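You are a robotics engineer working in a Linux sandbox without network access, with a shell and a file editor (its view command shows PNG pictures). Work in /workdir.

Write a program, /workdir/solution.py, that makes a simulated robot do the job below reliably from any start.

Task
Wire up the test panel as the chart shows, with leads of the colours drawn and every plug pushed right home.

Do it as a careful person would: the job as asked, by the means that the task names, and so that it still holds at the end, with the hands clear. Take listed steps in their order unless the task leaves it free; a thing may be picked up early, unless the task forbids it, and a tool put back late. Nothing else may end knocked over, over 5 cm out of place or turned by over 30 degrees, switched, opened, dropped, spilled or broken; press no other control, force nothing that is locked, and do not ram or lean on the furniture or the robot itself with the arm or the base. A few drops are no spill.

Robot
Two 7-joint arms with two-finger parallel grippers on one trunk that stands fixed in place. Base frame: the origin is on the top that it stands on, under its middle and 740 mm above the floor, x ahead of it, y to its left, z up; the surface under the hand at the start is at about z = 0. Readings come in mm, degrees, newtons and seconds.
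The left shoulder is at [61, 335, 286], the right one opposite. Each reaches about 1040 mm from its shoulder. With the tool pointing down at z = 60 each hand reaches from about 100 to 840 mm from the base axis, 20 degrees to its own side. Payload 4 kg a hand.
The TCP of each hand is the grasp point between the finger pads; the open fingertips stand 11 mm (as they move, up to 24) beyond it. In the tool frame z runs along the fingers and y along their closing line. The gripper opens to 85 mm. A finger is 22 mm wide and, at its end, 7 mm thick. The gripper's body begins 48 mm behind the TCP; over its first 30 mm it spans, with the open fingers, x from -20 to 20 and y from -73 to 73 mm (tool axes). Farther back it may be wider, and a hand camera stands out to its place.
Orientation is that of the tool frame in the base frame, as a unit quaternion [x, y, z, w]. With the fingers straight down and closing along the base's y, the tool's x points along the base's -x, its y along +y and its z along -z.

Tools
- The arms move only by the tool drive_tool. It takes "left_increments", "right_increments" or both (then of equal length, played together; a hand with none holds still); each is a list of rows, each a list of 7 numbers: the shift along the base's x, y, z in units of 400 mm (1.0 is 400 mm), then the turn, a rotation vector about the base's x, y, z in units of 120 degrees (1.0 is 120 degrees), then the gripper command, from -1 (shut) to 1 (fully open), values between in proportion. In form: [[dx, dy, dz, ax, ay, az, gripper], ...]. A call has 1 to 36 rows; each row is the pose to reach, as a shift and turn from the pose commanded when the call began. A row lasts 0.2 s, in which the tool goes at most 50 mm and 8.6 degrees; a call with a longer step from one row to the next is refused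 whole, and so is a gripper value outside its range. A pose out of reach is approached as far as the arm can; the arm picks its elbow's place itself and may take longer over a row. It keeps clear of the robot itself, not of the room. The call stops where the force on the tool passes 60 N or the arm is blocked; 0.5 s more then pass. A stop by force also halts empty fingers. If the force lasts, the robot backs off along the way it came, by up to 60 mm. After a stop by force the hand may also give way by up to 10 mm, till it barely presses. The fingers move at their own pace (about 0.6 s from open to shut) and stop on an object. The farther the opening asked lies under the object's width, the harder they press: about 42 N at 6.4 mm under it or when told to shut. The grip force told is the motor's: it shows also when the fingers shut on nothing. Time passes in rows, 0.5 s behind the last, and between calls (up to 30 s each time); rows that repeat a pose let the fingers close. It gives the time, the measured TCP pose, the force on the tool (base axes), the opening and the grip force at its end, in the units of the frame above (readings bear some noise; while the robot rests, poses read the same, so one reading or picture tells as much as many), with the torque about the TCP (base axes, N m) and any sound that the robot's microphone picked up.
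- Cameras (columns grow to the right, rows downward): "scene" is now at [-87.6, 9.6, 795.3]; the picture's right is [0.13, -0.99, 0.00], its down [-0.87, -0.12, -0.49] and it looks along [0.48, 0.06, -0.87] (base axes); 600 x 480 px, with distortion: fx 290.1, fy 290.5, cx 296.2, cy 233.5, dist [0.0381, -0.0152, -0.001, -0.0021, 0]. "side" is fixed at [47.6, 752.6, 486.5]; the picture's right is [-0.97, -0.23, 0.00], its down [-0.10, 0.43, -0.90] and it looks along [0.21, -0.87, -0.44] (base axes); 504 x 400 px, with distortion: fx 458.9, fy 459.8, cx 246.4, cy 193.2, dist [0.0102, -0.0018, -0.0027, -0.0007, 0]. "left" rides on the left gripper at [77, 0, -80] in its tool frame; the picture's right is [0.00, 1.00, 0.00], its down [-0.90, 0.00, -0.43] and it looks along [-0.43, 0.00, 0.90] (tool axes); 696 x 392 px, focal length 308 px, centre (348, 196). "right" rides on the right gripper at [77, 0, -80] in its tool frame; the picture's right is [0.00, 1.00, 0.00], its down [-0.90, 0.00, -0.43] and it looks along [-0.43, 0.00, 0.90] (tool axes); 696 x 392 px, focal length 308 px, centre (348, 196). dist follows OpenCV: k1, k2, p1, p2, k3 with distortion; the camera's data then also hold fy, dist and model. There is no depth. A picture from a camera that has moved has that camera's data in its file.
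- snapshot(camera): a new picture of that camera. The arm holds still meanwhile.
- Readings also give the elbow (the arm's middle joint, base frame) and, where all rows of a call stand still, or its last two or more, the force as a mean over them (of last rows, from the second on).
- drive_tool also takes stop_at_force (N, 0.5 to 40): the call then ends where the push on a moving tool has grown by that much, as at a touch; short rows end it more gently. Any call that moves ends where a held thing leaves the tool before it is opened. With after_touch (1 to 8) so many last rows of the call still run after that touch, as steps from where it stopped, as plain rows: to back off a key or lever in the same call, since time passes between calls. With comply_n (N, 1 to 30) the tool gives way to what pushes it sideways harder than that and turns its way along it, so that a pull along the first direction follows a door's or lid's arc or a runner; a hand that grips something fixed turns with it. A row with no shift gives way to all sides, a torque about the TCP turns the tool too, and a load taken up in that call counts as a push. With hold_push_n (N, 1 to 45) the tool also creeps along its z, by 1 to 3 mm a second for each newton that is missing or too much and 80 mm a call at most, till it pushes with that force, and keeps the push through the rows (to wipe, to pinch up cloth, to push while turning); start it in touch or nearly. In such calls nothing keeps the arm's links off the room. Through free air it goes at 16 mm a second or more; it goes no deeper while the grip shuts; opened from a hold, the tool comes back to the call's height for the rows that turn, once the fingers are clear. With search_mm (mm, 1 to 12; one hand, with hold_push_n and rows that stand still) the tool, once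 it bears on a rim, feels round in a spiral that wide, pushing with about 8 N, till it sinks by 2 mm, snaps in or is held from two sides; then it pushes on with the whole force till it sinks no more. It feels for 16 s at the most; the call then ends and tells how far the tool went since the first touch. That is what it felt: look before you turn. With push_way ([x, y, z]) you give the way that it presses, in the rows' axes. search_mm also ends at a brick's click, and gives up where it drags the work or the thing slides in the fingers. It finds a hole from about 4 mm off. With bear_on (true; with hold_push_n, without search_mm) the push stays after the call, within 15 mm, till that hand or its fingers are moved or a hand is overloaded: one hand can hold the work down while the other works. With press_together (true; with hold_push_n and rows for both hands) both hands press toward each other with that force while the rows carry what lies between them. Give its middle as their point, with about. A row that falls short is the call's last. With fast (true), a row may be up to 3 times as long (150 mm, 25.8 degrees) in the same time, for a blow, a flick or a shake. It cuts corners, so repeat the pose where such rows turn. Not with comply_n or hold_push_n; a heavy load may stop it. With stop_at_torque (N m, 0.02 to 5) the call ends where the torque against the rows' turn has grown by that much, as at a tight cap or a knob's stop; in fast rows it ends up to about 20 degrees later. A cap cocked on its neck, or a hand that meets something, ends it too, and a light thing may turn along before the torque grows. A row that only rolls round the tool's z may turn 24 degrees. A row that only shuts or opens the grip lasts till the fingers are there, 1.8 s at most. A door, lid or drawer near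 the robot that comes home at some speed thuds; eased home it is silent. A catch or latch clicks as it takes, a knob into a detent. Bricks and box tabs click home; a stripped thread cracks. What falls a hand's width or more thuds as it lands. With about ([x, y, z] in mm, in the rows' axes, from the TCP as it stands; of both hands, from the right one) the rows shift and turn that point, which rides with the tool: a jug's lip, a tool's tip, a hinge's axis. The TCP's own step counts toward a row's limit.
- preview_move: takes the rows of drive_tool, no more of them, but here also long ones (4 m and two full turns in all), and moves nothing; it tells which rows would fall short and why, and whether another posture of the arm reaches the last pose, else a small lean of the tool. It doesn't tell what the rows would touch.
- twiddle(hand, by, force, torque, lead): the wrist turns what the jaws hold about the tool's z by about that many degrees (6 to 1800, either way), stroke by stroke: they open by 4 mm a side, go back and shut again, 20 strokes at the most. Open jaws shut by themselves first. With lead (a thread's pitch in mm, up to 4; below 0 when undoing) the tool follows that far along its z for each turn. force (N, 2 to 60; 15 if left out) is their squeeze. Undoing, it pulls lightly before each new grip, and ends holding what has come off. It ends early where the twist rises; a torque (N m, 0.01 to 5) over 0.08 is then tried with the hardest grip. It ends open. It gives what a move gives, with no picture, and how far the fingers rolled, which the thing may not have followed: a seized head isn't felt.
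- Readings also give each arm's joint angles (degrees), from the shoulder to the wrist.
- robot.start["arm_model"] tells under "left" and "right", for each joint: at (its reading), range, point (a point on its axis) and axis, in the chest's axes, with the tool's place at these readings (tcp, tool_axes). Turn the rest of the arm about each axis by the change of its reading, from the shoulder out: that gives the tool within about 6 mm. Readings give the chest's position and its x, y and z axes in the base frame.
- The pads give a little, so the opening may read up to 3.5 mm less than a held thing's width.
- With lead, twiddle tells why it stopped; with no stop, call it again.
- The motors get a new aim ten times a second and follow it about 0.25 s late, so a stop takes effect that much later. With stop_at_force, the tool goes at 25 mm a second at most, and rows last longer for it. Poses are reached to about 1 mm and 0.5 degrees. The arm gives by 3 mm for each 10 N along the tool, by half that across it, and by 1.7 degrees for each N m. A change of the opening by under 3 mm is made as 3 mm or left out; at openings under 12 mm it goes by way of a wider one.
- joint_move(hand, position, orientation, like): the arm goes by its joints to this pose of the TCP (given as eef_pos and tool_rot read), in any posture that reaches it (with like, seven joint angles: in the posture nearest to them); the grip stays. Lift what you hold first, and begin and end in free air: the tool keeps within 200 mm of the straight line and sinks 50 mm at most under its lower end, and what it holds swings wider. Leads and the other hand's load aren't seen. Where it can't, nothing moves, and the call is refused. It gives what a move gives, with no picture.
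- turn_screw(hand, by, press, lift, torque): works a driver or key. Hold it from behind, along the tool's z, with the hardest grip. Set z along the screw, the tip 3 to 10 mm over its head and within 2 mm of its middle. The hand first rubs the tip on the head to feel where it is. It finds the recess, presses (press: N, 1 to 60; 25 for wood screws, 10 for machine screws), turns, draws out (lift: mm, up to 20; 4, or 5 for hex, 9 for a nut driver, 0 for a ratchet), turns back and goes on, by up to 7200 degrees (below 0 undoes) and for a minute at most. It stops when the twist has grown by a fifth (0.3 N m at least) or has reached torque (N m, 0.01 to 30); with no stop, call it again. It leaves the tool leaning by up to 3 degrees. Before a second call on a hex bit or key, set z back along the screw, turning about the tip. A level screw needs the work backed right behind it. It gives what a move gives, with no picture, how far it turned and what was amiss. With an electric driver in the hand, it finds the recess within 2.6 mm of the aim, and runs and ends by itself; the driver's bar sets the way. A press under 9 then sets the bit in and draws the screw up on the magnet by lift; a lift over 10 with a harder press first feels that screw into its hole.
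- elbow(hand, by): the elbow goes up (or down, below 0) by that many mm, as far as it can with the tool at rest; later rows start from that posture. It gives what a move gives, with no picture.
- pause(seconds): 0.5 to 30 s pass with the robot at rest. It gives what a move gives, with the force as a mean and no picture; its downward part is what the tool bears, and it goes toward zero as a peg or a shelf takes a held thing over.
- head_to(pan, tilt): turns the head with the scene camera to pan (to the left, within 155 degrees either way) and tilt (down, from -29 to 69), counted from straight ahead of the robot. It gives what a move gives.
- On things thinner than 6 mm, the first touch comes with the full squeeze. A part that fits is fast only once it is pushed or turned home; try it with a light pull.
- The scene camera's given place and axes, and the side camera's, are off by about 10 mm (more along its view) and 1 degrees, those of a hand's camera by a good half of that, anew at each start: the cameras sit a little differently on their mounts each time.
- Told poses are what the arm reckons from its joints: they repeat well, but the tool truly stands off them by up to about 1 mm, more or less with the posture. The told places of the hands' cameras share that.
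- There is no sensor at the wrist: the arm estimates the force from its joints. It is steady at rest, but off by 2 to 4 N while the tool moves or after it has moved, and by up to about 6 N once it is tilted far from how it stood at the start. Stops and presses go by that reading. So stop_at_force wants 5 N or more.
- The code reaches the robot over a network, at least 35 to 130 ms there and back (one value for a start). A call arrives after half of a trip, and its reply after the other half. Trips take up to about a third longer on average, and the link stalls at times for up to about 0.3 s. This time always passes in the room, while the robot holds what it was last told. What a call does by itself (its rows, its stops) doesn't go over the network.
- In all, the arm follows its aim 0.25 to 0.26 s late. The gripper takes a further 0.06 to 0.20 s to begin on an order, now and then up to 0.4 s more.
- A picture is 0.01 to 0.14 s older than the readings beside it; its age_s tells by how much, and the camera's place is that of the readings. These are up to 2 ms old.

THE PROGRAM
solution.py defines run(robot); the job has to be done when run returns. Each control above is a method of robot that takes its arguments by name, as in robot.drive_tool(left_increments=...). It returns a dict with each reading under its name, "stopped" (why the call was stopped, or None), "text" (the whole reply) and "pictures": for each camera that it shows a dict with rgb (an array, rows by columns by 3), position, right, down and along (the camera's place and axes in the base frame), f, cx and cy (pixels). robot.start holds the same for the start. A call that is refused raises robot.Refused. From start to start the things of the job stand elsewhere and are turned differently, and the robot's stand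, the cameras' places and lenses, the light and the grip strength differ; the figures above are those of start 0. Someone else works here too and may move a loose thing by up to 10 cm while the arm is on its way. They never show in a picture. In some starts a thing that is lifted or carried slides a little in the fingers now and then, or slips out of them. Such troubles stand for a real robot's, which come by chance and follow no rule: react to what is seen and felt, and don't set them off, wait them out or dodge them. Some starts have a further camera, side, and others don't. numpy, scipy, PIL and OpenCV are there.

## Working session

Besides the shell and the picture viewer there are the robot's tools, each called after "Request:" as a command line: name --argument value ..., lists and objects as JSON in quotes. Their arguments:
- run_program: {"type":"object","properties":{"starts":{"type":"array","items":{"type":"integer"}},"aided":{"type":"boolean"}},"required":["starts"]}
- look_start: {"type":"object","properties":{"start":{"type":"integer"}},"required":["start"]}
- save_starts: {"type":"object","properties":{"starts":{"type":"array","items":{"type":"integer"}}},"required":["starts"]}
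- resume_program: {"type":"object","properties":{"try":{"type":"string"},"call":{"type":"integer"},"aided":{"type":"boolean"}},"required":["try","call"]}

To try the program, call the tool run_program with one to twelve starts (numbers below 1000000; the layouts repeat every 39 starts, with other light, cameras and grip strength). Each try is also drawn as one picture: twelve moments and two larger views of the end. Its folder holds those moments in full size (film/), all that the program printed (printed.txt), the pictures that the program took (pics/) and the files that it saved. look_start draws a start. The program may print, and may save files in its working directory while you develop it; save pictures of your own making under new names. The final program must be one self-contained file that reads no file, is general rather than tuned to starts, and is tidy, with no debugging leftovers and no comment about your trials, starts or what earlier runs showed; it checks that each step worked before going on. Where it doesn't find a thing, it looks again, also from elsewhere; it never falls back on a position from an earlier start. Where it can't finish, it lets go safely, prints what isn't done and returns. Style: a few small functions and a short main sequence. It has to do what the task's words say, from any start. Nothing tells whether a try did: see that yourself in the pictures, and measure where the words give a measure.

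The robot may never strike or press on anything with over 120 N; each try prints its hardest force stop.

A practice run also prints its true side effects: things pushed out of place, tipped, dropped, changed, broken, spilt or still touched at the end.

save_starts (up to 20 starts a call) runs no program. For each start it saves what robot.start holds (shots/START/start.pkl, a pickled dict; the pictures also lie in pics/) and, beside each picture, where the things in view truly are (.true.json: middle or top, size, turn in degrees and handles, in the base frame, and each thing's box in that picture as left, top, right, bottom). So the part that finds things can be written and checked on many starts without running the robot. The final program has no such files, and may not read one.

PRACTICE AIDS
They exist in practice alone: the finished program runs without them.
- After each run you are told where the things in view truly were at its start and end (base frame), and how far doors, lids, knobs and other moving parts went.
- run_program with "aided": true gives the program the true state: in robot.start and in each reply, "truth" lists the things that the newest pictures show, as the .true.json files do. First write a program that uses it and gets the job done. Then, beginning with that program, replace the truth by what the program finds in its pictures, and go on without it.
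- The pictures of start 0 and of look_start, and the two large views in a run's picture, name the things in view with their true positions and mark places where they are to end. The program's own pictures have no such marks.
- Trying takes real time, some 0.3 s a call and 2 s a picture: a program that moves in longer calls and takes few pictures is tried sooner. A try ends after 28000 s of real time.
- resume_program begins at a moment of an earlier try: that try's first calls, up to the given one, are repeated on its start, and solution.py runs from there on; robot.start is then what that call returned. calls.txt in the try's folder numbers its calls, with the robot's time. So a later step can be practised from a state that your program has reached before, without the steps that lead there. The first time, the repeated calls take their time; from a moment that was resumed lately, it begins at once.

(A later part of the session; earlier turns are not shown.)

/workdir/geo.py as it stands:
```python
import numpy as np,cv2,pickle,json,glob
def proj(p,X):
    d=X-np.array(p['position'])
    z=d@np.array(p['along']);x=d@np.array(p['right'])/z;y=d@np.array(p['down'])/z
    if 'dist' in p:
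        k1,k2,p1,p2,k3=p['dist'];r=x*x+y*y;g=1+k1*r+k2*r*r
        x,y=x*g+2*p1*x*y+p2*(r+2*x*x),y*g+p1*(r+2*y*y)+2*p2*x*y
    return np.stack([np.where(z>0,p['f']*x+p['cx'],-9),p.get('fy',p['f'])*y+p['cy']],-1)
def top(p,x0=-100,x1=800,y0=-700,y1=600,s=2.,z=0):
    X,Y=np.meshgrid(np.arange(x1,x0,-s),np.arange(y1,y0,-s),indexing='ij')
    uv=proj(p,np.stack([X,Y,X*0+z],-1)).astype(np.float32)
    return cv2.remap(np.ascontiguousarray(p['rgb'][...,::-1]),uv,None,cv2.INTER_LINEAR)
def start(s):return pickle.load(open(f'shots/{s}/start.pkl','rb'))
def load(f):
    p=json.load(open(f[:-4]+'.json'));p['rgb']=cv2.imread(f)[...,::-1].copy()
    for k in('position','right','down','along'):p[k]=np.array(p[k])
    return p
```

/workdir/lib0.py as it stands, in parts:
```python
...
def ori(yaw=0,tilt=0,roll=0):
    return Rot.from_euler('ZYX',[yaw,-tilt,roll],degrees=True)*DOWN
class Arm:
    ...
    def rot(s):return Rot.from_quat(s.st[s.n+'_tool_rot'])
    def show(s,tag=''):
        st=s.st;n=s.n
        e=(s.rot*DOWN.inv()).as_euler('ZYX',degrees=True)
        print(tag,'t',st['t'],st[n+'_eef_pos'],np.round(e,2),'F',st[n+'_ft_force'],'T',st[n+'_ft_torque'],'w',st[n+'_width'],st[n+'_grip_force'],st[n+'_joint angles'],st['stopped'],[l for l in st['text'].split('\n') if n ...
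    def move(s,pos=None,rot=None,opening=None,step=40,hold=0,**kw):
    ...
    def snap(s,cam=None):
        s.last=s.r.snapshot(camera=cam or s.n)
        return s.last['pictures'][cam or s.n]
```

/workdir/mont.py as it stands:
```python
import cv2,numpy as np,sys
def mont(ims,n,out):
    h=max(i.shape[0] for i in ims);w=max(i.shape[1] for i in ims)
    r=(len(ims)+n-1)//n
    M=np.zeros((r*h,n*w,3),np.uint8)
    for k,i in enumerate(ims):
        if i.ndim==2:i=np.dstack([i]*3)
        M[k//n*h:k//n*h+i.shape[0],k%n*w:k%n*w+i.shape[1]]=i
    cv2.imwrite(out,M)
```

```bash
cd /workdir; ls runs/004_start0 runs/004_start0/pics; cat > mp.py <<'E'
import sys,glob,cv2
from mont import mont
run=sys.argv[1];n=int(sys.argv[2]);sc=float(sys.argv[3])
fs=sorted(glob.glob(f'runs/{run}*/pics/*.png'))
sel=sys.argv[4:]
if sel:
    ids=[]
    for a in sel:
        if '-' in a:x,y=a.split('-');ids+=range(int(x),int(y)+1)
        else:ids.append(int(a))
    fs=[f for i in ids for f in fs if int(f.split('/')[-1].split('_')[0])==i]
ims=[]
for f in fs:
    i=cv2.imread(f)
    if 'left' in f or 'right' in f:i=i[::-1,::-1].copy()
    else:i=i[:400]
    i=cv2.resize(i,None,fx=sc,fy=sc,interpolation=cv2.INTER_CUBIC if sc>1 else cv2.INTER_AREA)
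    cv2.putText(i,f.split('/')[-1][:-4],(3,15),0,.5,(255,255,255));ims.append(i)
mont(ims,n,'v/m.png')
E
python3 mp.py 004 3 1 1-30
```

```text
runs/004_start0:
calls.txt
film
film.png
pics
printed.txt
solution.py

runs/004_start0/pics:
000_left.json
000_left.png
000_right.json
000_right.png
000_scene.json
000_scene.png
000_side.json
000_side.png
003_left.json
003_left.png
006_left.json
006_left.png
008_left.json
008_left.png
010_left.json
010_left.png
013_left.json
013_left.png
015_left.json
015_left.png
017_left.json
017_left.png
020_left.json
020_left.png
022_left.json
022_left.png
023_side.json
023_side.png
025_left.json
025_left.png
030_left.json
030_left.png
032_left.json
032_left.png
033_side.json
033_side.png
036_left.json
036_left.png
037_side.json
037_side.png
```

View /workdir/v/m.png

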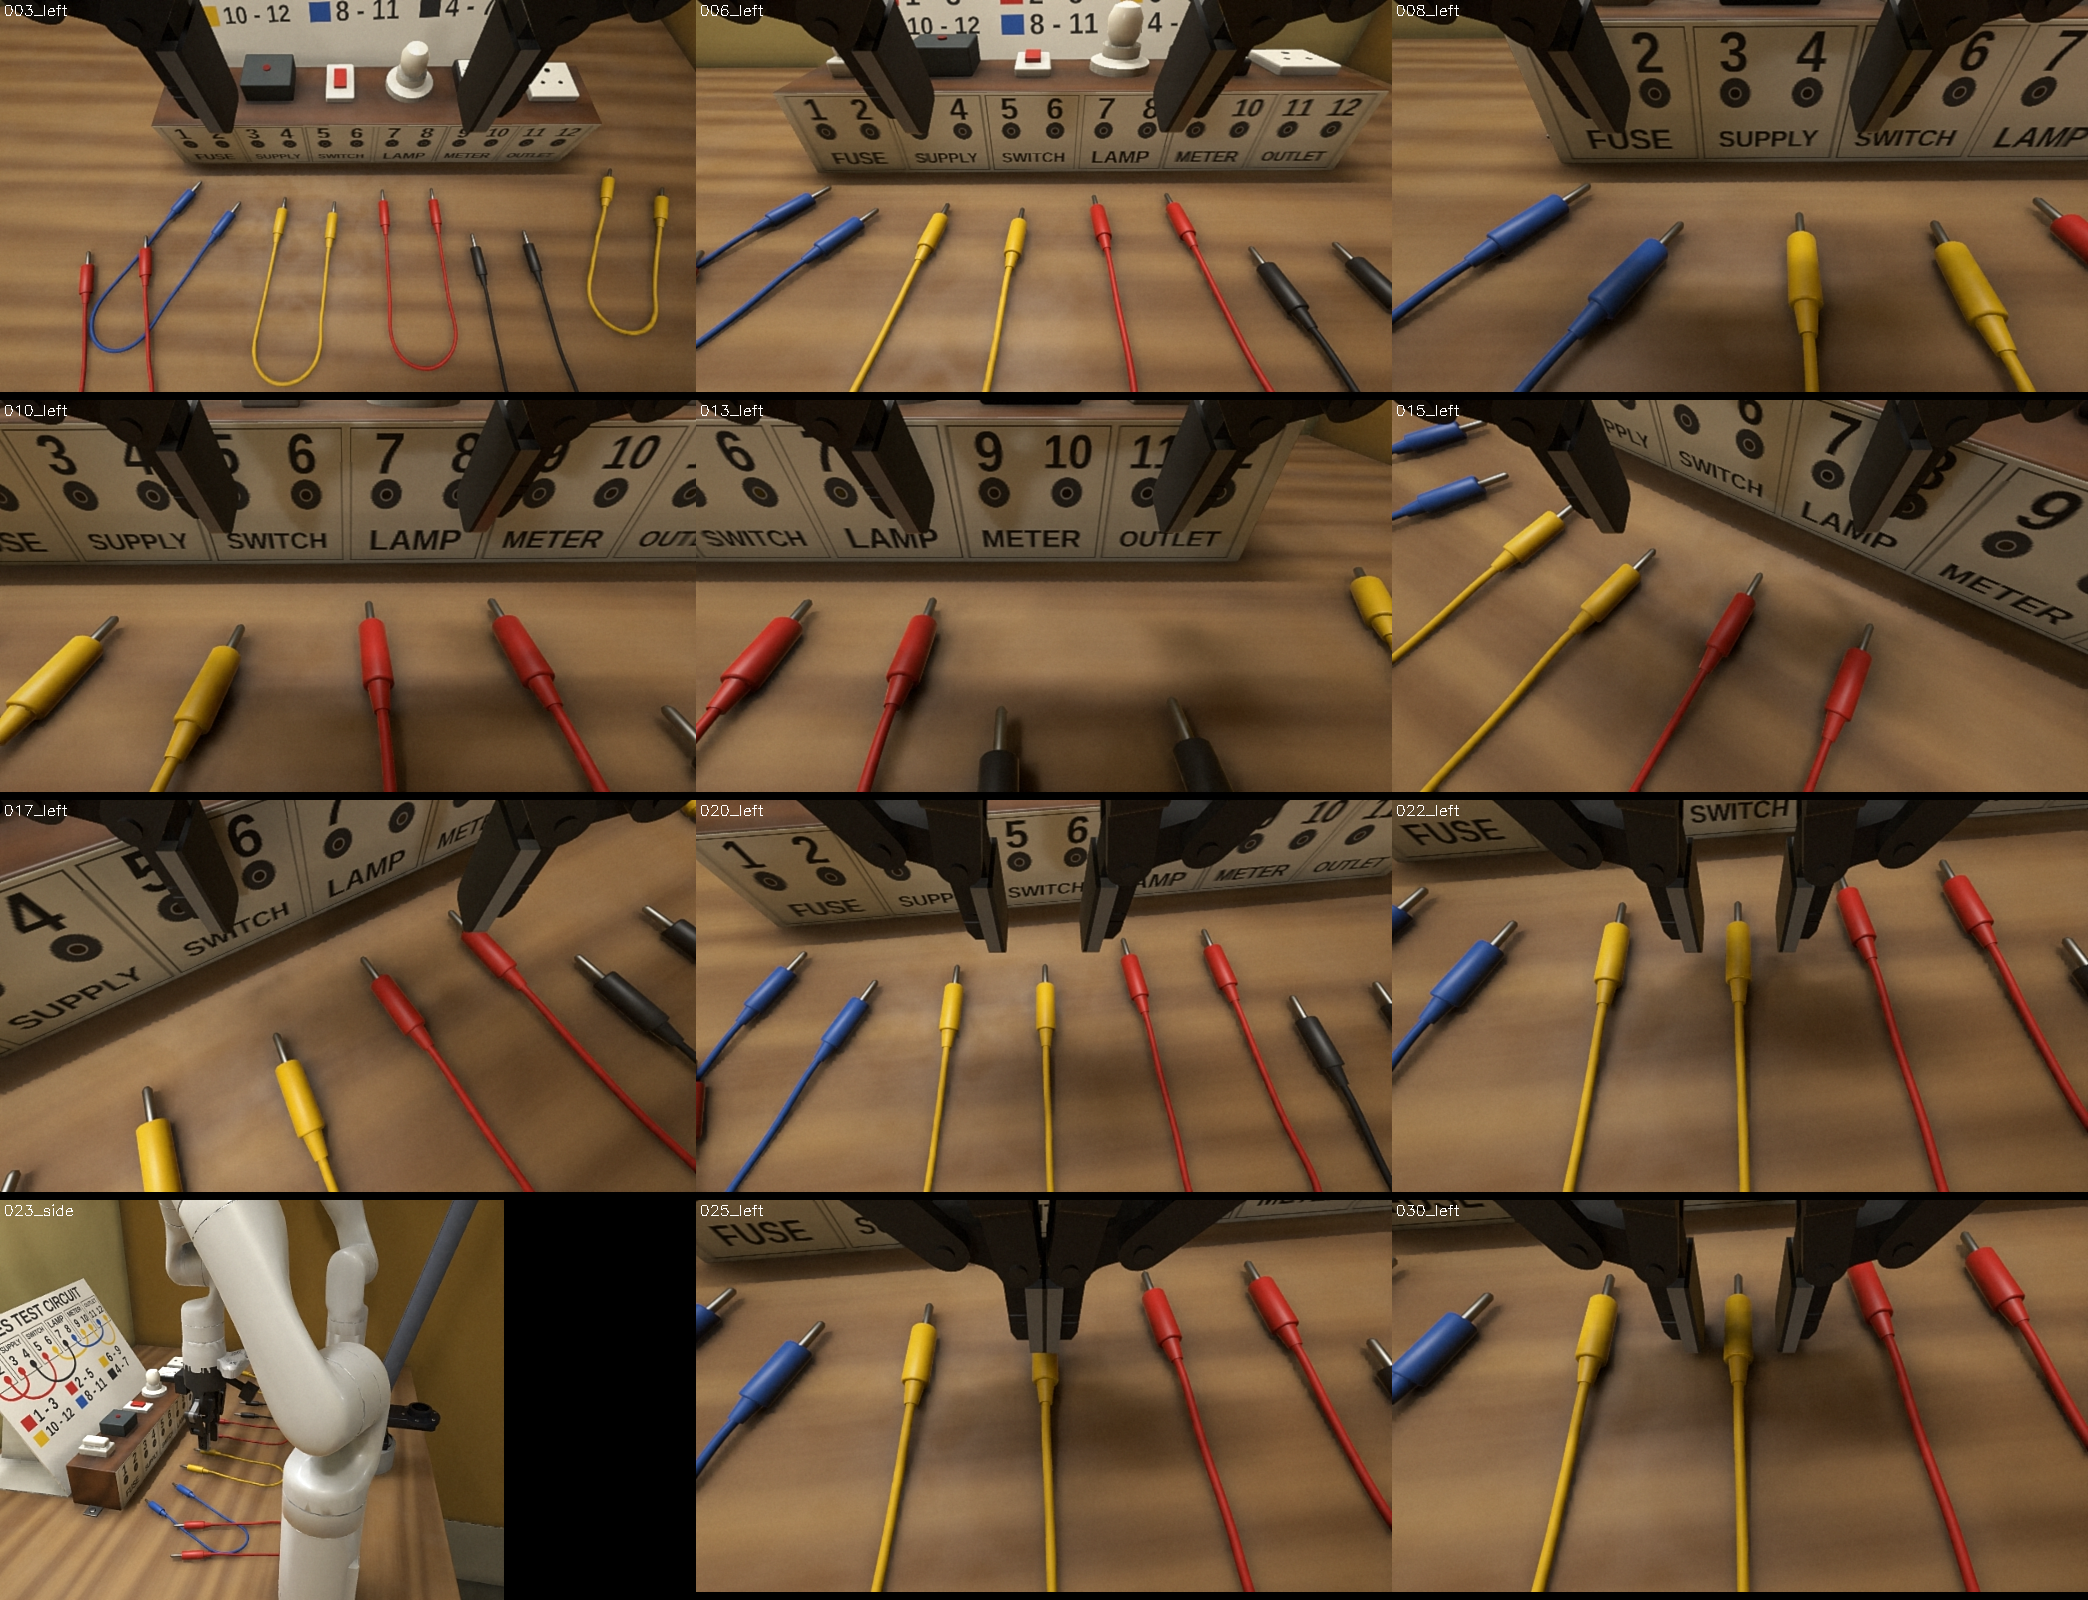

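```bash
cd /workdir && cat > ba0.py <<'E'
from geo import *;from mont import *
from scipy.optimize import least_squares
from scipy.spatial.transform import Rotation as Rot
P=[load(f'runs/004_start0/pics/{i:03d}_left.png') for i in (3,6,8,10,13,15,17,20)]
def discs(p):
    g=cv2.resize(p['rgb'][...,:2].astype(np.float32).mean(2),None,fx=3,fy=3,interpolation=cv2.INTER_CUBIC)
    g=cv2.GaussianBlur(g,(0,0),1.5)
    bg=cv2.morphologyEx(cv2.GaussianBlur(g,(0,0),3),cv2.MORPH_CLOSE,np.ones((121,121)))
    m=(g<0.62*bg).astype(np.uint8)
    out=[]
    cs,h=cv2.findContours(m,cv2.RETR_CCOMP,cv2.CHAIN_APPROX_NONE)
    for c,hh in zip(cs,h[0]):
        if len(c)<40 or hh[3]>=0:continue
        (x,y),(a,b),t=cv2.fitEllipse(c)
        if a<12:continue
        t=np.radians(t);q=(c[:,0]-[x,y])@np.array([[np.cos(t),-np.sin(t)],[np.sin(t),np.cos(t)]])
        e=np.hypot(q[:,0]/a*2,q[:,1]/b*2).std()
        if e<.035:out.append(((x+.5)/3-.5,(y+.5)/3-.5,a/3,b/3,e))
    return np.array(out)
def hit(p,uv,z):
    d=p['along']+np.outer((uv[:,0]-p['cx'])/p['f'],p['right'])+np.outer((uv[:,1]-p['cy'])/p['f'],p['down'])
    return p['position']+d*((z-p['position'][2])/d[:,2])[:,None]
np.set_printoptions(precision=2,suppress=True,linewidth=150)
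obs=[]
for i,p in enumerate(P):
    d=discs(p);X=hit(p,d,34)
    print(i,[tuple(np.round(x[:2]).astype(int).tolist()) for x in X])
    for a,x in zip(d,X):obs.append((i,a,x))
import pickle;pickle.dump((P,obs),open('v/obs.pkl','wb'))
E
python3 ba0.py
```

```text
0 [(609, 187), (296, -458), (382, -177), (383, -214), (382, -58), (382, -99), (382, -136), (381, 19), (380, 134), (380, 97), (379, 211), (380, 175), (242, -222)]
1 [(826, 257), (439, -182), (392, -143), (393, -186), (393, -224), (392, -104), (390, 57), (391, 19), (391, -23), (391, -62), (388, 217), (389, 179), (389, 99)]
2 [(399, 5), (400, -41), (397, 132), (398, 92), (397, 178)]
3 [(483, -233), (399, -150), (397, -22), (396, 23), (394, 148), (395, 108), (346, -132)]
4 [(478, -149), (394, 36), (394, -8), (396, -93), (396, -134), (345, -158)]
5 [(384, 63), (384, 25), (385, -18), (385, -99)]
6 [(384, -63), (384, -24), (383, 18), (384, 18), (384, 100)]
7 [(413, -180), (386, -184), (386, -142), (385, 18), (384, 56), (359, -142), (384, 177), (383, 214)]
```

```bash
cd /workdir && cat >> ba0.py <<'E'
O=[]
for i,a,_ in obs:
    x=hit(P[i],a[None],42)[0]
    k=(207-x[1])/38
    print(i,np.round(x),round(k,2),a[2:4],end=' | ')
    if abs(x[0]-378)<8 and abs(k-round(k))<.3:O.append((i,round(k),a[:2]))
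def cam(p,c):
    A=np.stack([p['right'],p['down'],p['along']],1);B=A@Rot.from_rotvec(c[3:6],degrees=True).as_matrix()
    return dict(p,position=p['position']+A@c[:3],right=B[:,0],down=B[:,1],along=B[:,2],f=p['f']+c[6])
def res(v):
    r=[]
    for i,k,uv in O:
        y=v[10+k];X=np.array([v[7]-np.radians(v[8])*y,y,v[9]])
        r+=list(proj(cam(P[i],v),X)-uv)
    return np.r_[r,v[:3]*.05,v[3:6]*.3]
v=np.r_[np.zeros(7),378,0,42,207-38*np.arange(12)]
s=least_squares(res,v,loss='soft_l1',f_scale=.3)
print();print(s.x,np.diff(s.x[10:]),s.fun);print(np.sqrt(np.diag(np.linalg.inv(s.jac.T@s.jac)))*.15)
E
python3 ba0.py | tail -9 | cut -c1-400
```

```text
7 [(413, -180), (386, -184), (386, -142), (385, 18), (384, 56), (359, -142), (384, 177), (383, 214)]
0 [597. 183.  42.] 0.64 [ 9.66 17.68] | 0 [ 292. -445.   42.] 17.15 [ 329.21 1353.15] | 0 [ 377. -172.   42.] 9.97 [ 5.89 15.  ] | 0 [ 377. -208.   42.] 10.91 [ 5.63 15.68] | 0 [376. -56.  42.] 6.92 [ 6.8  13.47] | 0 [376. -96.  42.] 7.97 [ 6.52 13.73] | 0 [ 376. -132.   42.] 8.91 [ 6.26 14.12] | 0 [375.  20.  42.] 4.93 [ 6.8  13.18] | 0 [374. 131.  42.] 2.0 [ 6.69 13.4 ] | 0 [375.  95.  42.] 2.94
[   0.05   -1.81   -1.22   -0.26    0.12    0.3     0.08  375.39   -0.04   41.52  208.23  172.23  132.45   96.42   56.08   20.29  -19.65  -55.74
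  -95.74 -131.79 -171.64 -207.37] [-36.   -39.78 -36.03 -40.34 -35.79 -39.94 -36.09 -40.   -36.05 -39.85 -35.73] [ 0.04 -0.33  0.11 -0.31  0.1  -0.24  0.04 -0.26 -0.09 -0.24  0.16 -0.08  0.17 -0.01  0.26  0.01 -0.18  0.11 -0.05  0.05 -0.05  0.1  -0.16  0.13
 -0.08  0.17  0.14  0.15  0.18  0.11  0.63  0.09  0.44  0.18  0.25  0.25 -0.05  0.21  0.08  0.2   0.59  0.24 -0.21 -0.45 -0.61 -0.41  0.24 -0.57
  0.36 -0.52 -0.38 -0.63 -1.02 -0.03 -0.01  0.01 -0.05  0.06 -0.45  0.15 -0.2   0.11 -0.29  0.12  0.02  0.05  0.32  0.    0.35 -0.1  -0.57 -0.33
  0.06  0.05  0.11  0.21 -0.78  0.13 -0.17  0.11 -0.06  0.03  0.57  1.1  -0.41 -0.05 -0.53 -0.08  0.12  0.24  0.24  0.19  0.57 -0.03  0.47 -0.01
  0.39 -0.25  0.11 -0.23  0.   -0.09 -0.06 -0.08  0.04  0.09]
[0.1  0.12 0.18 0.02 0.02 0.02 0.31 0.06 0.03 0.13 0.14 0.13 0.12 0.1  0.14 0.08 0.08 0.11 0.1  0.12 0.16 0.2 ]
```

```bash
cd /workdir && tail -5 runs/004_start0/calls.txt | cut -c1-200; cat >> lib0.py <<'E'
    def rel(s,d,w=(0,0,0),n=1,hold=0,**kw):
        d=np.array(d,float);w=np.array(w,float)
        rows=[[*(d*k/n/400),*(w*k/n/120),s.open/42.5-1] for k in list(range(1,n+1))+[n]*hold]
        s.st=s.r.drive_tool(**{s.n+'_increments':[[float(x) for x in r] for r in rows]},**kw)
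        s.show(str(d))
        return s.st
E
sed -i "s/st\[n+'_joint angles'\],st\['stopped'\],//" lib0.py
cat lib0.py - > solution.py <<'E'
def run(robot):
    L=Arm(robot,'left');L.open=0;L.st=robot.pause(seconds=.5)
    L.move([335,-95.7,63.2],ori(0),step=20,hold=2);L.snap()
    L.st=robot.pause(seconds=1);L.show()
    for d in(.4,.4,.4,.4,-.4,-.4,-.4,-.4):L.rel([0,d,d])
    e=np.array([335,-95.7,63.2])-L.pos
    L.rel(e);L.snap()
    L.rel([6,0,0],n=2);L.snap()
    for i in range(13):
        st=L.rel([2,0,0],hold=2)
        if i in(2,6,9):L.snap()
        if abs(st['left_ft_force'][0])>45:break
    L.snap()
    L.rel([-3,0,0],hold=1)
    L.open=24;L.rel([0,0,0],hold=2);L.snap()
    L.rel([-20,0,60],n=3);L.snap();L.snap('side')
    L.move([300,0,200]);L.snap()
E
```

```text
28 27.5 s snapshot
29 27.6 s snapshot
30 28.5 s drive_tool
31 28.6 s snapshot
32 28.8 s snapshot
```

Request:
resume_program --try "004_start0" --call 32 --aided true

```text
start 0: the program ran to its end; ended at 66 s after 41 calls; force stops 0; side effects: none; picture: runs/005_start0/film.png
truly, at the start (base frame, mm): red patch lead middle [149.0, 247.0, 4.0]; red banana plug middle [235.0, 303.0, 6.0], turned -73.0 degrees; red banana plug middle [252.0, 246.0, 6.0], turned -75.0 degrees; red patch lead middle [209.0, -42.0, 3.0]; red banana plug middle [307.0, -11.0, 6.0], turned -89.0 degrees; red banana plug middle [308.0, -69.0, 6.0], turned -89.0 degrees; yellow patch lead middle [235.0, -260.0, 3.0]; yellow banana plug middle [337.0, -278.0, 6.0], turned -116.0 degrees; yellow banana plug middle [311.0, -330.0, 6.0], turned -116.0 degrees; yellow patch lead middle [197.0, 87.0, 3.0]; yellow banana plug middle [298.0, 106.0, 6.0], turned -96.0 degrees; yellow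 banana plug middle [292.0, 49.0, 6.0], turned -96.0 degrees; blue patch lead middle [223.0, 242.0, 3.0]; blue banana plug middle [323.0, 220.0, 6.0], turned -120.0 degrees; blue banana plug middle [295.0, 169.0, 6.0], turned -119.0 degrees; black patch lead middle [155.0, -143.0, 3.0]
truly, at the end (base frame, mm): red patch lead middle [149.0, 247.0, 4.0]; red banana plug middle [235.0, 303.0, 6.0], turned -73.0 degrees; red banana plug middle [252.0, 246.0, 6.0], turned -75.0 degrees; red patch lead middle [209.0, -42.0, 3.0]; red banana plug middle [307.0, -11.0, 6.0], turned -89.0 degrees; red banana plug middle [308.0, -69.0, 6.0], turned -89.0 degrees; yellow patch lead middle [235.0, -260.0, 3.0]; yellow banana plug middle [337.0, -278.0, 6.0], turned -116.0 degrees; yellow banana plug middle [311.0, -330.0, 6.0], turned -116.0 degrees; yellow patch lead middle [254.0, -30.0, 15.0]; yellow banana plug middle [298.0, 102.0, 6.0], turned -33.0 degrees; yellow banana plug middle [363.0, -96.0, 42.0], turned -90.0 degrees; blue patch lead middle [223.0, 242.0, 3.0]; blue banana plug middle [323.0, 220.0, 6.0], turned -120.0 degrees; blue banana plug middle [295.0, 169.0, 6.0], turned -119.0 degrees; black patch lead middle [155.0, -143.0, 3.0]
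.03] w 11.6 41.7 []
[ 0.  -0.4 -0.4] t 40.2 [335.0, -95.6, 63.6] [-0.11  0.11 -0.  ] F [0.4, -1.1, 0.4] T [0.18, 0.1, -0.03] w 11.6 41.8 []
[ 0.  -0.4 -0.4] t 41.1 [335.0, -96.4, 63.7] [-0.11  0.23 -0.  ] F [0.7, -1.1, -0.4] T [0.12, 0.22, -0.06] w 11.6 41.8 []
[ 0.   0.7 -0.5] t 41.9 [335.1, -95.1, 62.4] [-0.11  0.11 -0.  ] F [0.5, -0.8, -0.8] T [0.08, 0.14, -0.03] w 11.6 41.5 []
[6. 0. 0.] t 43.1 [340.6, -95.4, 62.4] [-0.11  0.23 -0.  ] F [0.6, -1.6, -0.8] T [0.12, 0.06, -0.07] w 11.6 42.1 []
[2. 0. 0.] t 44.5 [343.3, -95.4, 62.6] [-0.11  0.23 -0.  ] F [-0.9, -1.7, -1.4] T [0.13, -0.16, -0.11] w 11.6 41.4 []
[2. 0. 0.] t 45.7 [344.5, -95.6, 62.9] [-0.11  0.23 -0.  ] F [-0.5, -0.5, -0.1] T [0.0, 0.04, -0.14] w 11.6 41.9 []
[2. 0. 0.] t 47.0 [346.4, -95.7, 63.3] [-0.23  0.11 -0.11] F [-2.6, -1.1, -0.8] T [-0.06, -0.19, -0.15] w 11.6 41.6 []
[2. 0. 0.] t 48.3 [347.5, -95.6, 63.4] [-0.23  0.23 -0.  ] F [-3.2, -2.4, -1.0] T [0.06, -0.12, -0.16] w 11.6 42.3 []
[2. 0. 0.] t 49.6 [348.2, -95.7, 63.3] [-0.34  0.23 -0.  ] F [-5.4, -0.7, 1.0] T [-0.14, -0.2, -0.12] w 11.6 42.1 []
[2. 0. 0.] t 50.9 [350.6, -95.5, 63.3] [-0.23  0.34 -0.  ] F [-2.9, -0.8, -1.0] T [-0.21, 0.17, -0.15] w 11.6 41.6 []
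[2. 0. 0.] t 52.1 [352.4, -95.6, 63.4] [-0.23  0.46 -0.  ] F [-5.0, -1.2, 0.0] T [-0.13, 0.06, -0.14] w 11.6 41.7 []
[2. 0. 0.] t 53.5 [352.8, -95.8, 63.4] [-0.23  0.46 -0.  ] F [-7.5, -0.2, 2.2] T [-0.13, -0.03, -0.14] w 11.6 41.5 []
[2. 0. 0.] t 54.7 [353.6, -95.8, 63.4] [-0.23  0.57  0.11] F [-10.5, 1.8, 2.7] T [-0.1, -0.1, -0.06] w 11.6 42.2 []
[2. 0. 0.] t 56.0 [354.4, -95.8, 63.6] [-0.23  0.69  0.23] F [-12.4, 2.6, 2.7] T [-0.17, -0.13, -0.07] w 11.6 41.3 []
[2. 0. 0.] t 57.4 [354.9, -95.7, 63.6] [-0.34  0.8   0.23] F [-13.3, 2.1, 3.0] T [-0.11, 0.01, -0.06] w 11.6 41.8 []
[2. 0. 0.] t 58.6 [357.2, -95.8, 63.6] [-0.34  0.8   0.11] F [-13.8, 0.7, 3.1] T [-0.03, -0.03, -0.07] w 11.6 41.8 []
[2. 0. 0.] t 59.8 [358.7, -95.9, 63.5] [-0.34  0.8   0.23] F [-12.0, 0.2, 4.3] T [0.09, 0.2, -0.05] w 11.6 41.3 ['heard: snap']
[-3.  0.  0.] t 61.0 [358.7, -96.0, 63.4] [-0.23  0.57  0.11] F [-8.4, 0.3, 3.6] T [0.09, 0.14, -0.04] w 11.6 41.8 []
[0. 0. 0.] t 62.9 [358.7, -95.9, 63.4] [-0.23  0.57  0.11] F [0.3, -0.9, -0.9] T [0.04, -0.01, -0.05] w 24.1 0.0 []
[-20.   0.  60.] t 64.3 [344.2, -95.1, 123.4] [-0.23  0.11  0.11] F [1.5, -0.1, -1.0] T [0.07, 0.21, -0.21] w 24.1 0.0 []
 t 66.0 [300.1, -0.3, 199.9] [-0.23  0.    0.  ] F [0.2, -1.6, -1.5] T [0.28, -0.04, -0.11] w 24.1 0.1 []
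```

```bash
cd /workdir && cut -c1-200 runs/005*/printed.txt; ls runs/005*/pics/*.png | wc -l;  python3 mp.py 005 3 .8 1-300
```

```text
 t 32.5 [334.9, -96.3, 62.8] [-0.11  0.11 -0.  ] F [0.3, -0.9, -2.0] T [0.18, 0.19, -0.04] w 11.6 41.4 []
 t 34.4 [334.9, -96.2, 62.9] [-0.11  0.11 -0.  ] F [0.3, -0.9, -2.0] T [0.17, 0.21, -0.04] w 11.6 41.7 []
[0.  0.4 0.4] t 35.2 [334.9, -96.3, 64.0] [-0.11  0.11 -0.  ] F [0.9, -0.7, -1.7] T [0.18, 0.27, -0.03] w 11.6 42.0 []
[0.  0.4 0.4] t 36.0 [334.9, -95.4, 64.1] [-0.11  0.11 -0.  ] F [1.6, 0.4, -0.9] T [0.04, 0.4, -0.06] w 11.6 42.1 []
[0.  0.4 0.4] t 36.9 [334.8, -95.3, 64.9] [-0.11  0.23 -0.  ] F [1.5, -0.7, -1.4] T [0.19, 0.36, -0.06] w 11.6 42.0 []
[0.  0.4 0.4] t 37.7 [334.8, -94.4, 64.8] [-0.11  0.11 -0.  ] F [1.0, -0.8, -0.7] T [0.23, 0.23, -0.06] w 11.6 41.6 []
[ 0.  -0.4 -0.4] t 38.5 [334.8, -95.6, 65.0] [-0.11  0.23 -0.  ] F [1.9, -0.4, -1.0] T [0.1, 0.32, -0.11] w 11.6 41.3 []
[ 0.  -0.4 -0.4] t 39.4 [335.0, -95.5, 63.4] [-0.11  0.11 -0.  ] F [0.4, -1.1, 0.4] T [0.19, 0.1, -0.03] w 11.6 41.7 []
[ 0.  -0.4 -0.4] t 40.2 [335.0, -95.6, 63.6] [-0.11  0.11 -0.  ] F [0.4, -1.1, 0.4] T [0.18, 0.1, -0.03] w 11.6 41.8 []
[ 0.  -0.4 -0.4] t 41.1 [335.0, -96.4, 63.7] [-0.11  0.23 -0.  ] F [0.7, -1.1, -0.4] T [0.12, 0.22, -0.06] w 11.6 41.8 []
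[ 0.   0.7 -0.5] t 41.9 [335.1, -95.1, 62.4] [-0.11  0.11 -0.  ] F [0.5, -0.8, -0.8] T [0.08, 0.14, -0.03] w 11.6 41.5 []
[6. 0. 0.] t 43.1 [340.6, -95.4, 62.4] [-0.11  0.23 -0.  ] F [0.6, -1.6, -0.8] T [0.12, 0.06, -0.07] w 11.6 42.1 []
[2. 0. 0.] t 44.5 [343.3, -95.4, 62.6] [-0.11  0.23 -0.  ] F [-0.9, -1.7, -1.4] T [0.13, -0.16, -0.11] w 11.6 41.4 []
[2. 0. 0.] t 45.7 [344.5, -95.6, 62.9] [-0.11  0.23 -0.  ] F [-0.5, -0.5, -0.1] T [0.0, 0.04, -0.14] w 11.6 41.9 []
[2. 0. 0.] t 47.0 [346.4, -95.7, 63.3] [-0.23  0.11 -0.11] F [-2.6, -1.1, -0.8] T [-0.06, -0.19, -0.15] w 11.6 41.6 []
[2. 0. 0.] t 48.3 [347.5, -95.6, 63.4] [-0.23  0.23 -0.  ] F [-3.2, -2.4, -1.0] T [0.06, -0.12, -0.16] w 11.6 42.3 []
[2. 0. 0.] t 49.6 [348.2, -95.7, 63.3] [-0.34  0.23 -0.  ] F [-5.4, -0.7, 1.0] T [-0.14, -0.2, -0.12] w 11.6 42.1 []
[2. 0. 0.] t 50.9 [350.6, -95.5, 63.3] [-0.23  0.34 -0.  ] F [-2.9, -0.8, -1.0] T [-0.21, 0.17, -0.15] w 11.6 41.6 []
[2. 0. 0.] t 52.1 [352.4, -95.6, 63.4] [-0.23  0.46 -0.  ] F [-5.0, -1.2, 0.0] T [-0.13, 0.06, -0.14] w 11.6 41.7 []
[2. 0. 0.] t 53.5 [352.8, -95.8, 63.4] [-0.23  0.46 -0.  ] F [-7.5, -0.2, 2.2] T [-0.13, -0.03, -0.14] w 11.6 41.5 []
[2. 0. 0.] t 54.7 [353.6, -95.8, 63.4] [-0.23  0.57  0.11] F [-10.5, 1.8, 2.7] T [-0.1, -0.1, -0.06] w 11.6 42.2 []
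[2. 0. 0.] t 56.0 [354.4, -95.8, 63.6] [-0.23  0.69  0.23] F [-12.4, 2.6, 2.7] T [-0.17, -0.13, -0.07] w 11.6 41.3 []
[2. 0. 0.] t 57.4 [354.9, -95.7, 63.6] [-0.34  0.8   0.23] F [-13.3, 2.1, 3.0] T [-0.11, 0.01, -0.06] w 11.6 41.8 []
[2. 0. 0.] t 58.6 [357.2, -95.8, 63.6] [-0.34  0.8   0.11] F [-13.8, 0.7, 3.1] T [-0.03, -0.03, -0.07] w 11.6 41.8 []
[2. 0. 0.] t 59.8 [358.7, -95.9, 63.5] [-0.34  0.8   0.23] F [-12.0, 0.2, 4.3] T [0.09, 0.2, -0.05] w 11.6 41.3 ['heard: snap']
[-3.  0.  0.] t 61.0 [358.7, -96.0, 63.4] [-0.23  0.57  0.11] F [-8.4, 0.3, 3.6] T [0.09, 0.14, -0.04] w 11.6 41.8 []
[0. 0. 0.] t 62.9 [358.7, -95.9, 63.4] [-0.23  0.57  0.11] F [0.3, -0.9, -0.9] T [0.04, -0.01, -0.05] w 24.1 0.0 []
[-20.   0.  60.] t 64.3 [344.2, -95.1, 123.4] [-0.23  0.11  0.11] F [1.5, -0.1, -1.0] T [0.07, 0.21, -0.21] w 24.1 0.0 []
 t 66.0 [300.1, -0.3, 199.9] [-0.23  0.    0.  ] F [0.2, -1.6, -1.5] T [0.28, -0.04, -0.11] w 24.1 0.1 []
12
```

View /workdir/v/m.png

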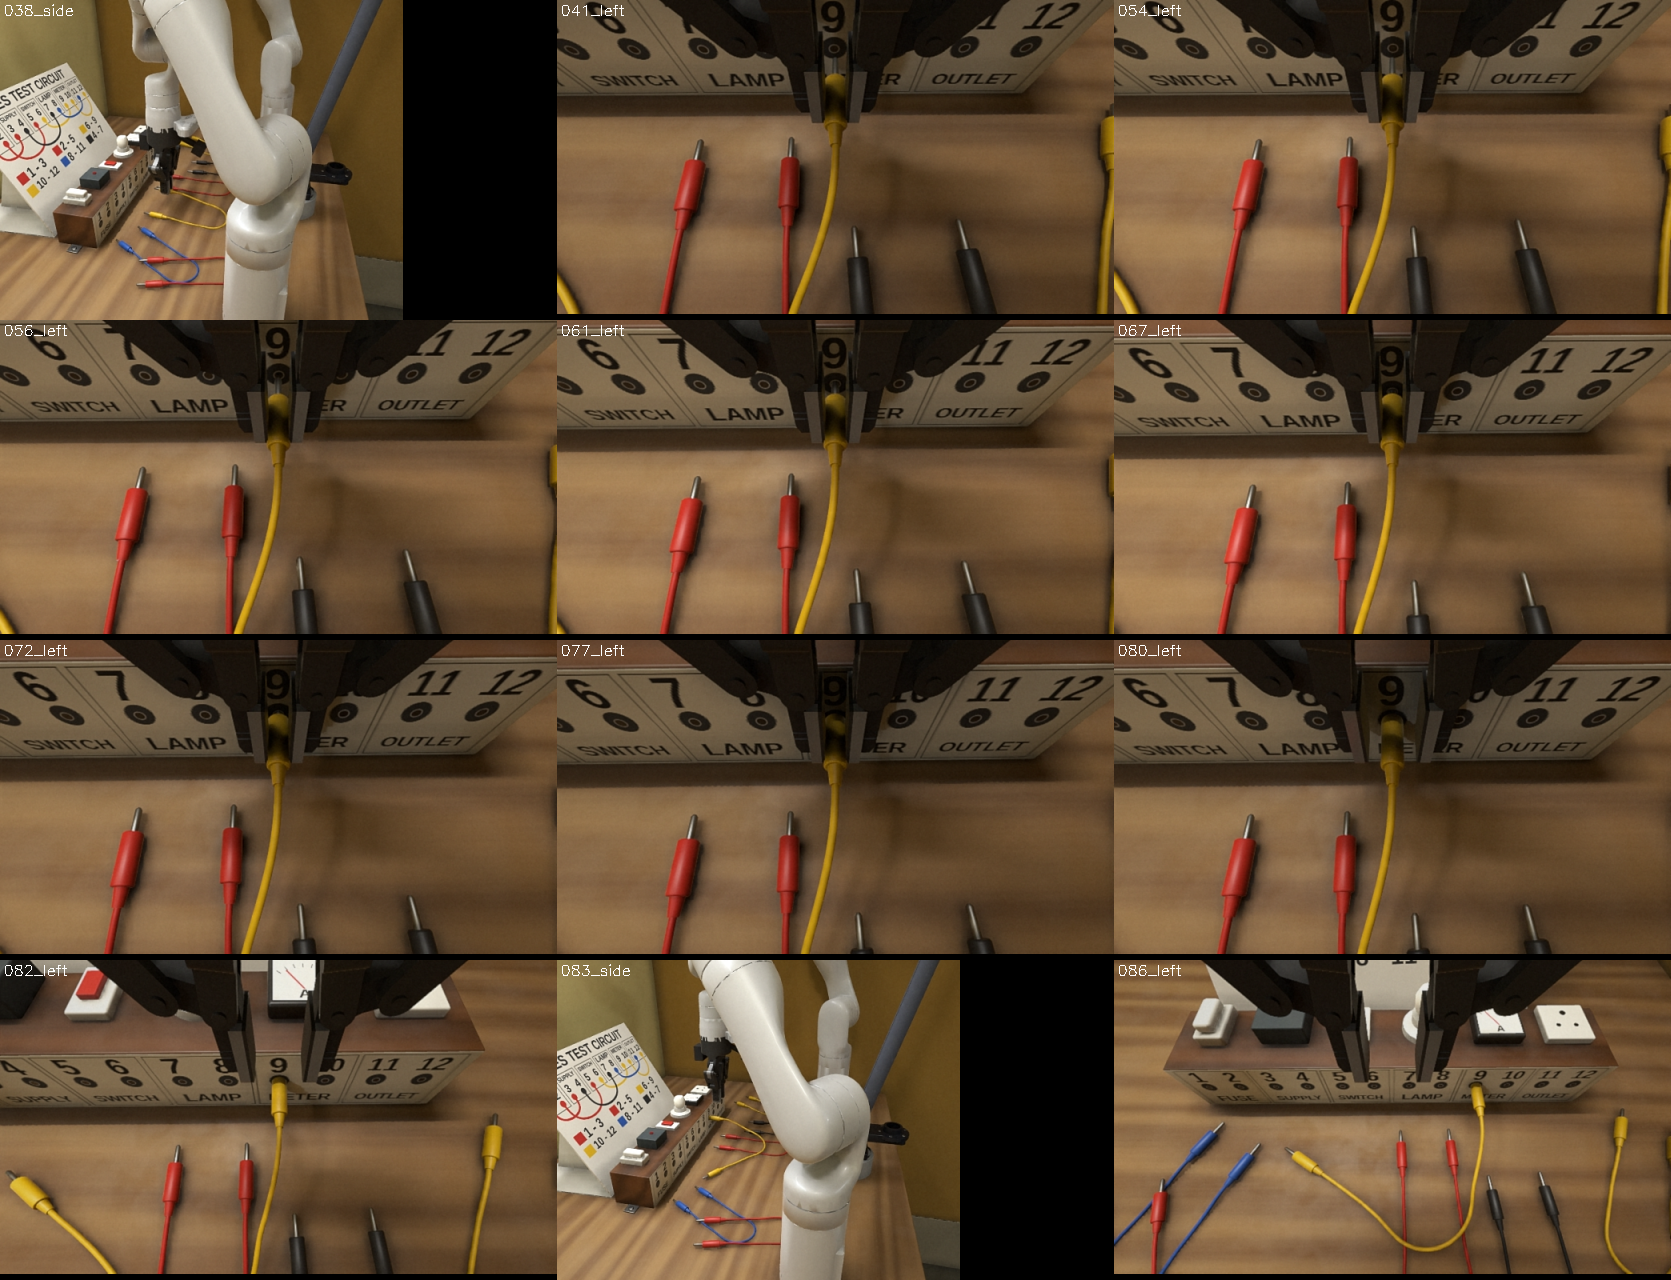

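```bash
cd /workdir && cat >> lib0.py <<'E'
def fk(model,q,chest=(0,0,285.8)):
    p=np.array(model['tcp']);R=Rot.from_matrix(np.array(model['tool_axes']).T)
    for i in range(6,-1,-1):
        T=Rot.from_rotvec(np.array(model['axis'][i])*(q[i]-model['at'][i]),degrees=True)
        p=T.apply(p-model['point'][i])+model['point'][i];R=T*R
    return p+chest,R
def jm(A,q=None,pos=None,rot=None):
    if pos is None:pos,rot=fk(A.r.start['arm_model'][A.n],q)
    try:
        A.st=A.r.joint_move(hand=A.n,position=[float(x) for x in pos],orientation=[float(x) for x in rot.as_quat()],like=q)
        A.show('jm')
    except A.r.Refused as e:print('refused',q,e)
E
sed -i "s/'T',st\[n+'_ft_torque'\],/'q',np.round(st[n+'_joint angles']).astype(int),'el',np.round(st[n+'_elbow']).astype(int),/" lib0.py
cat lib0.py - > solution.py <<'E'
def run(robot):
    L=Arm(robot,'left');R=Arm(robot,'right')
    jm(R,[45,4,-20,8,0,10,140])
    L.move([300,100,330],ori(),opening=26)
    for p,y in [([400,350,100],0),([330,350,100],-35),([330,350,100],35),([400,0,100],-60),([400,0,100],-90),([300,-320,100],0),([300,-320,100],-60),([300,-320,100],90),([150,-150,100],170),([130,0,100],170),([170,0,100],0),([200,100,100],0),([300,0,380],0)]:
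        print(p,y,end=' ');L.move(p,ori(y))
    L.move([280,100,100],ori())
    jm(L,[25,32,-38,118,-148,-40,-75],[280,100,100],ori())
    L.snap('side');L.snap('scene')
    for p,y in [([400,350,100],0),([330,350,100],-35),([330,350,100],35),([400,0,100],-60),([400,0,100],-90),([300,-320,100],0),([300,-320,100],90),([300,-320,100],-60),([150,-150,100],-170),([130,0,100],-170),([170,0,100],0),([200,100,100],0),([300,0,380],0),([300,250,380],0)]:
        print(p,y,end=' ');L.move(p,ori(y))
    L.move([288,49,100],ori(-6));L.move([288,49,26]);L.move(opening=0,hold=3)
    L.move([288,49,200],step=25);L.snap('side');L.snap()
    L.move([288,49,370],ori(),step=25);L.snap('side');L.snap()
    L.move([300,60,250],step=15);L.snap('side');L.snap()
    L.move([320,-96,64],step=15);L.snap('side');L.snap();L.snap('scene')
E
```

```text
(no output)
```

Request:
run_program --starts '[0]' --aided true

```text
start 0: the program ran to its end; ended at 116 s after 49 calls; force stops 0; side effects: tp yellow2 b is still touched; picture: runs/006_start0/film.png
truly, at the start (base frame, mm): red patch lead middle [149.0, 247.0, 4.0]; red banana plug middle [235.0, 303.0, 6.0], turned -73.0 degrees; red banana plug middle [252.0, 246.0, 6.0], turned -75.0 degrees; red patch lead middle [209.0, -42.0, 3.0]; red banana plug middle [307.0, -11.0, 6.0], turned -89.0 degrees; red banana plug middle [308.0, -69.0, 6.0], turned -89.0 degrees; yellow patch lead middle [235.0, -260.0, 3.0]; yellow banana plug middle [337.0, -278.0, 6.0], turned -116.0 degrees; yellow banana plug middle [311.0, -330.0, 6.0], turned -116.0 degrees; yellow patch lead middle [197.0, 87.0, 3.0]; yellow banana plug middle [298.0, 106.0, 6.0], turned -96.0 degrees; yellow banana plug middle [292.0, 49.0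, 6.0], turned -96.0 degrees; blue patch lead middle [223.0, 242.0, 3.0]; blue banana plug middle [323.0, 220.0, 6.0], turned -120.0 degrees; blue banana plug middle [295.0, 169.0, 6.0], turned -119.0 degrees; black patch lead middle [155.0, -143.0, 3.0]
truly, at the end (base frame, mm): red patch lead middle [149.0, 247.0, 4.0]; red banana plug middle [235.0, 303.0, 6.0], turned -73.0 degrees; red banana plug middle [252.0, 246.0, 6.0], turned -75.0 degrees; red patch lead middle [209.0, -42.0, 3.0]; red banana plug middle [307.0, -11.0, 6.0], turned -89.0 degrees; red banana plug middle [308.0, -69.0, 6.0], turned -89.0 degrees; yellow patch lead middle [235.0, -260.0, 3.0]; yellow banana plug middle [337.0, -278.0, 6.0], turned -116.0 degrees; yellow banana plug middle [311.0, -330.0, 6.0], turned -116.0 degrees; yellow patch lead middle [202.0, -89.0, 15.0]; yellow banana plug middle [194.0, 37.0, 6.0], turned -8.0 degrees; yellow banana plug middle [324.0, -96.0, 43.0], turned -90.0 degrees; blue patch lead middle [223.0, 242.0, 3.0]; blue banana plug middle [323.0, 220.0, 6.0], turned -120.0 degrees; blue banana plug middle [295.0, 169.0, 6.0], turned -119.0 degrees; black patch lead middle [155.0, -143.0, 3.0]
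 19.21   5.61] F [-0.1, -0.7, -0.1] q [  22   53  -52   88 -136  -82  -19] el [373 214 543] w 25.5 0.1 ['stopped in row 5 (left hand): the arm was blocked; the commanded pose is now the measured one']
[300, -320, 100] 90  t 76.3 [302.5, -316.1, 100.6] [ 8.984e+01  4.100e-01 -8.000e-02] F [1.6, 0.5, -1.6] q [  63   66  -24   36 -158  -80 -167] el [239 -10 458] w 25.5 0.1 []
[300, -320, 100] -60  t 81.5 [298.8, -320.2, 99.1] [-59.75   0.31   0.08] F [1.6, -0.1, -1.1] q [  60   71  -45   32 -138  -86  -23] el [262 -10 429] w 25.5 0.0 []
[150, -150, 100] -170  t 84.9 [150.6, -149.8, 100.0] [-1.7013e+02 -1.3000e-01  2.2000e-01] F [1.6, -1.0, -1.0] q [  44   58  -68   94 -123  -69   46] el [321  93 516] w 25.5 0.0 []
[130, 0, 100] -170  t 86.5 [130.0, -0.1, 99.4] [-1.699e+02 -1.100e-01 -1.000e-02] F [0.0, -2.0, -1.3] q [  31   47  -72  122 -124  -57   34] el [325 181 577] w 25.5 0.0 []
[170, 0, 100] 0  t 91.6 [169.5, 0.1, 100.6] [-0.    0.23 -0.11] F [1.1, -0.9, -1.1] q [  50   27  -29  121 -158  -36  -94] el [188 189 661] w 25.5 0.2 []
[200, 100, 100] 0  t 93.0 [200.3, 100.2, 99.9] [-0.23  0.23 -0.23] F [-0.5, -1.3, -0.5] q [  33   20  -32  135 -159  -30  -81] el [184 258 682] w 25.5 0.0 []
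[300, 0, 380] 0  t 95.2 [299.9, -0.2, 379.9] [ 0.23 -0.34  0.11] F [0.3, -0.5, -1.9] q [  27   16  -38   78 -170  -89  -64] el [166 285 691] w 25.5 0.0 []
[300, 250, 380] 0  t 98.5 [299.5, 250.2, 379.9] [ 0.11 -0.11 -0.23] F [0.1, -1.4, -1.3] q [ -72   23 -120  100 -160  -92  -48] el [ 94 489 674] w 25.5 0.1 []
 t 101.1 [288.0, 48.6, 99.7] [-5.96  0.25  0.33] F [-0.1, 0.1, -0.1] q [  14   37  -53  118 -138  -47  -87] el [306 277 623] w 25.5 0.1 []
 t 102.2 [288.1, 49.1, 26.3] [-5.96  0.23  0.1 ] F [0.0, -1.6, -0.6] q [  21   45  -43  121 -126  -36  -97] el [336 231 587] w 25.5 0.1 []
 t 104.0 [288.0, 49.0, 26.6] [-5.96  0.12  0.11] F [0.3, -1.9, -0.5] q [  21   45  -43  121 -125  -36  -97] el [336 231 588] w 11.6 41.6 []
 t 106.0 [287.7, 48.8, 199.9] [-6.07  0.02  0.34] F [-0.6, 0.2, -1.4] q [   5   29  -65  109 -150  -62  -76] el [257 322 658] w 11.6 42.2 []
 t 108.4 [288.0, 49.3, 370.2] [-0.23 -0.23 -0.23] F [0.1, -1.0, -1.7] q [  -3   18  -73   86 -163  -88  -69] el [183 347 688] w 11.6 42.3 []
 t 111.2 [300.8, 59.6, 249.5] [-0.23 -0.11 -0.11] F [1.6, -0.9, 1.1] q [  -2   24  -68  104 -156  -68  -74] el [226 344 672] w 11.6 41.8 []
 t 115.5 [319.7, -96.2, 63.5] [-0.23 -0.11 -0.11] F [-0.5, -0.8, -1.1] q [  32   52  -47   93 -135  -55  -94] el [343 164 549] w 11.6 41.7 []
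```

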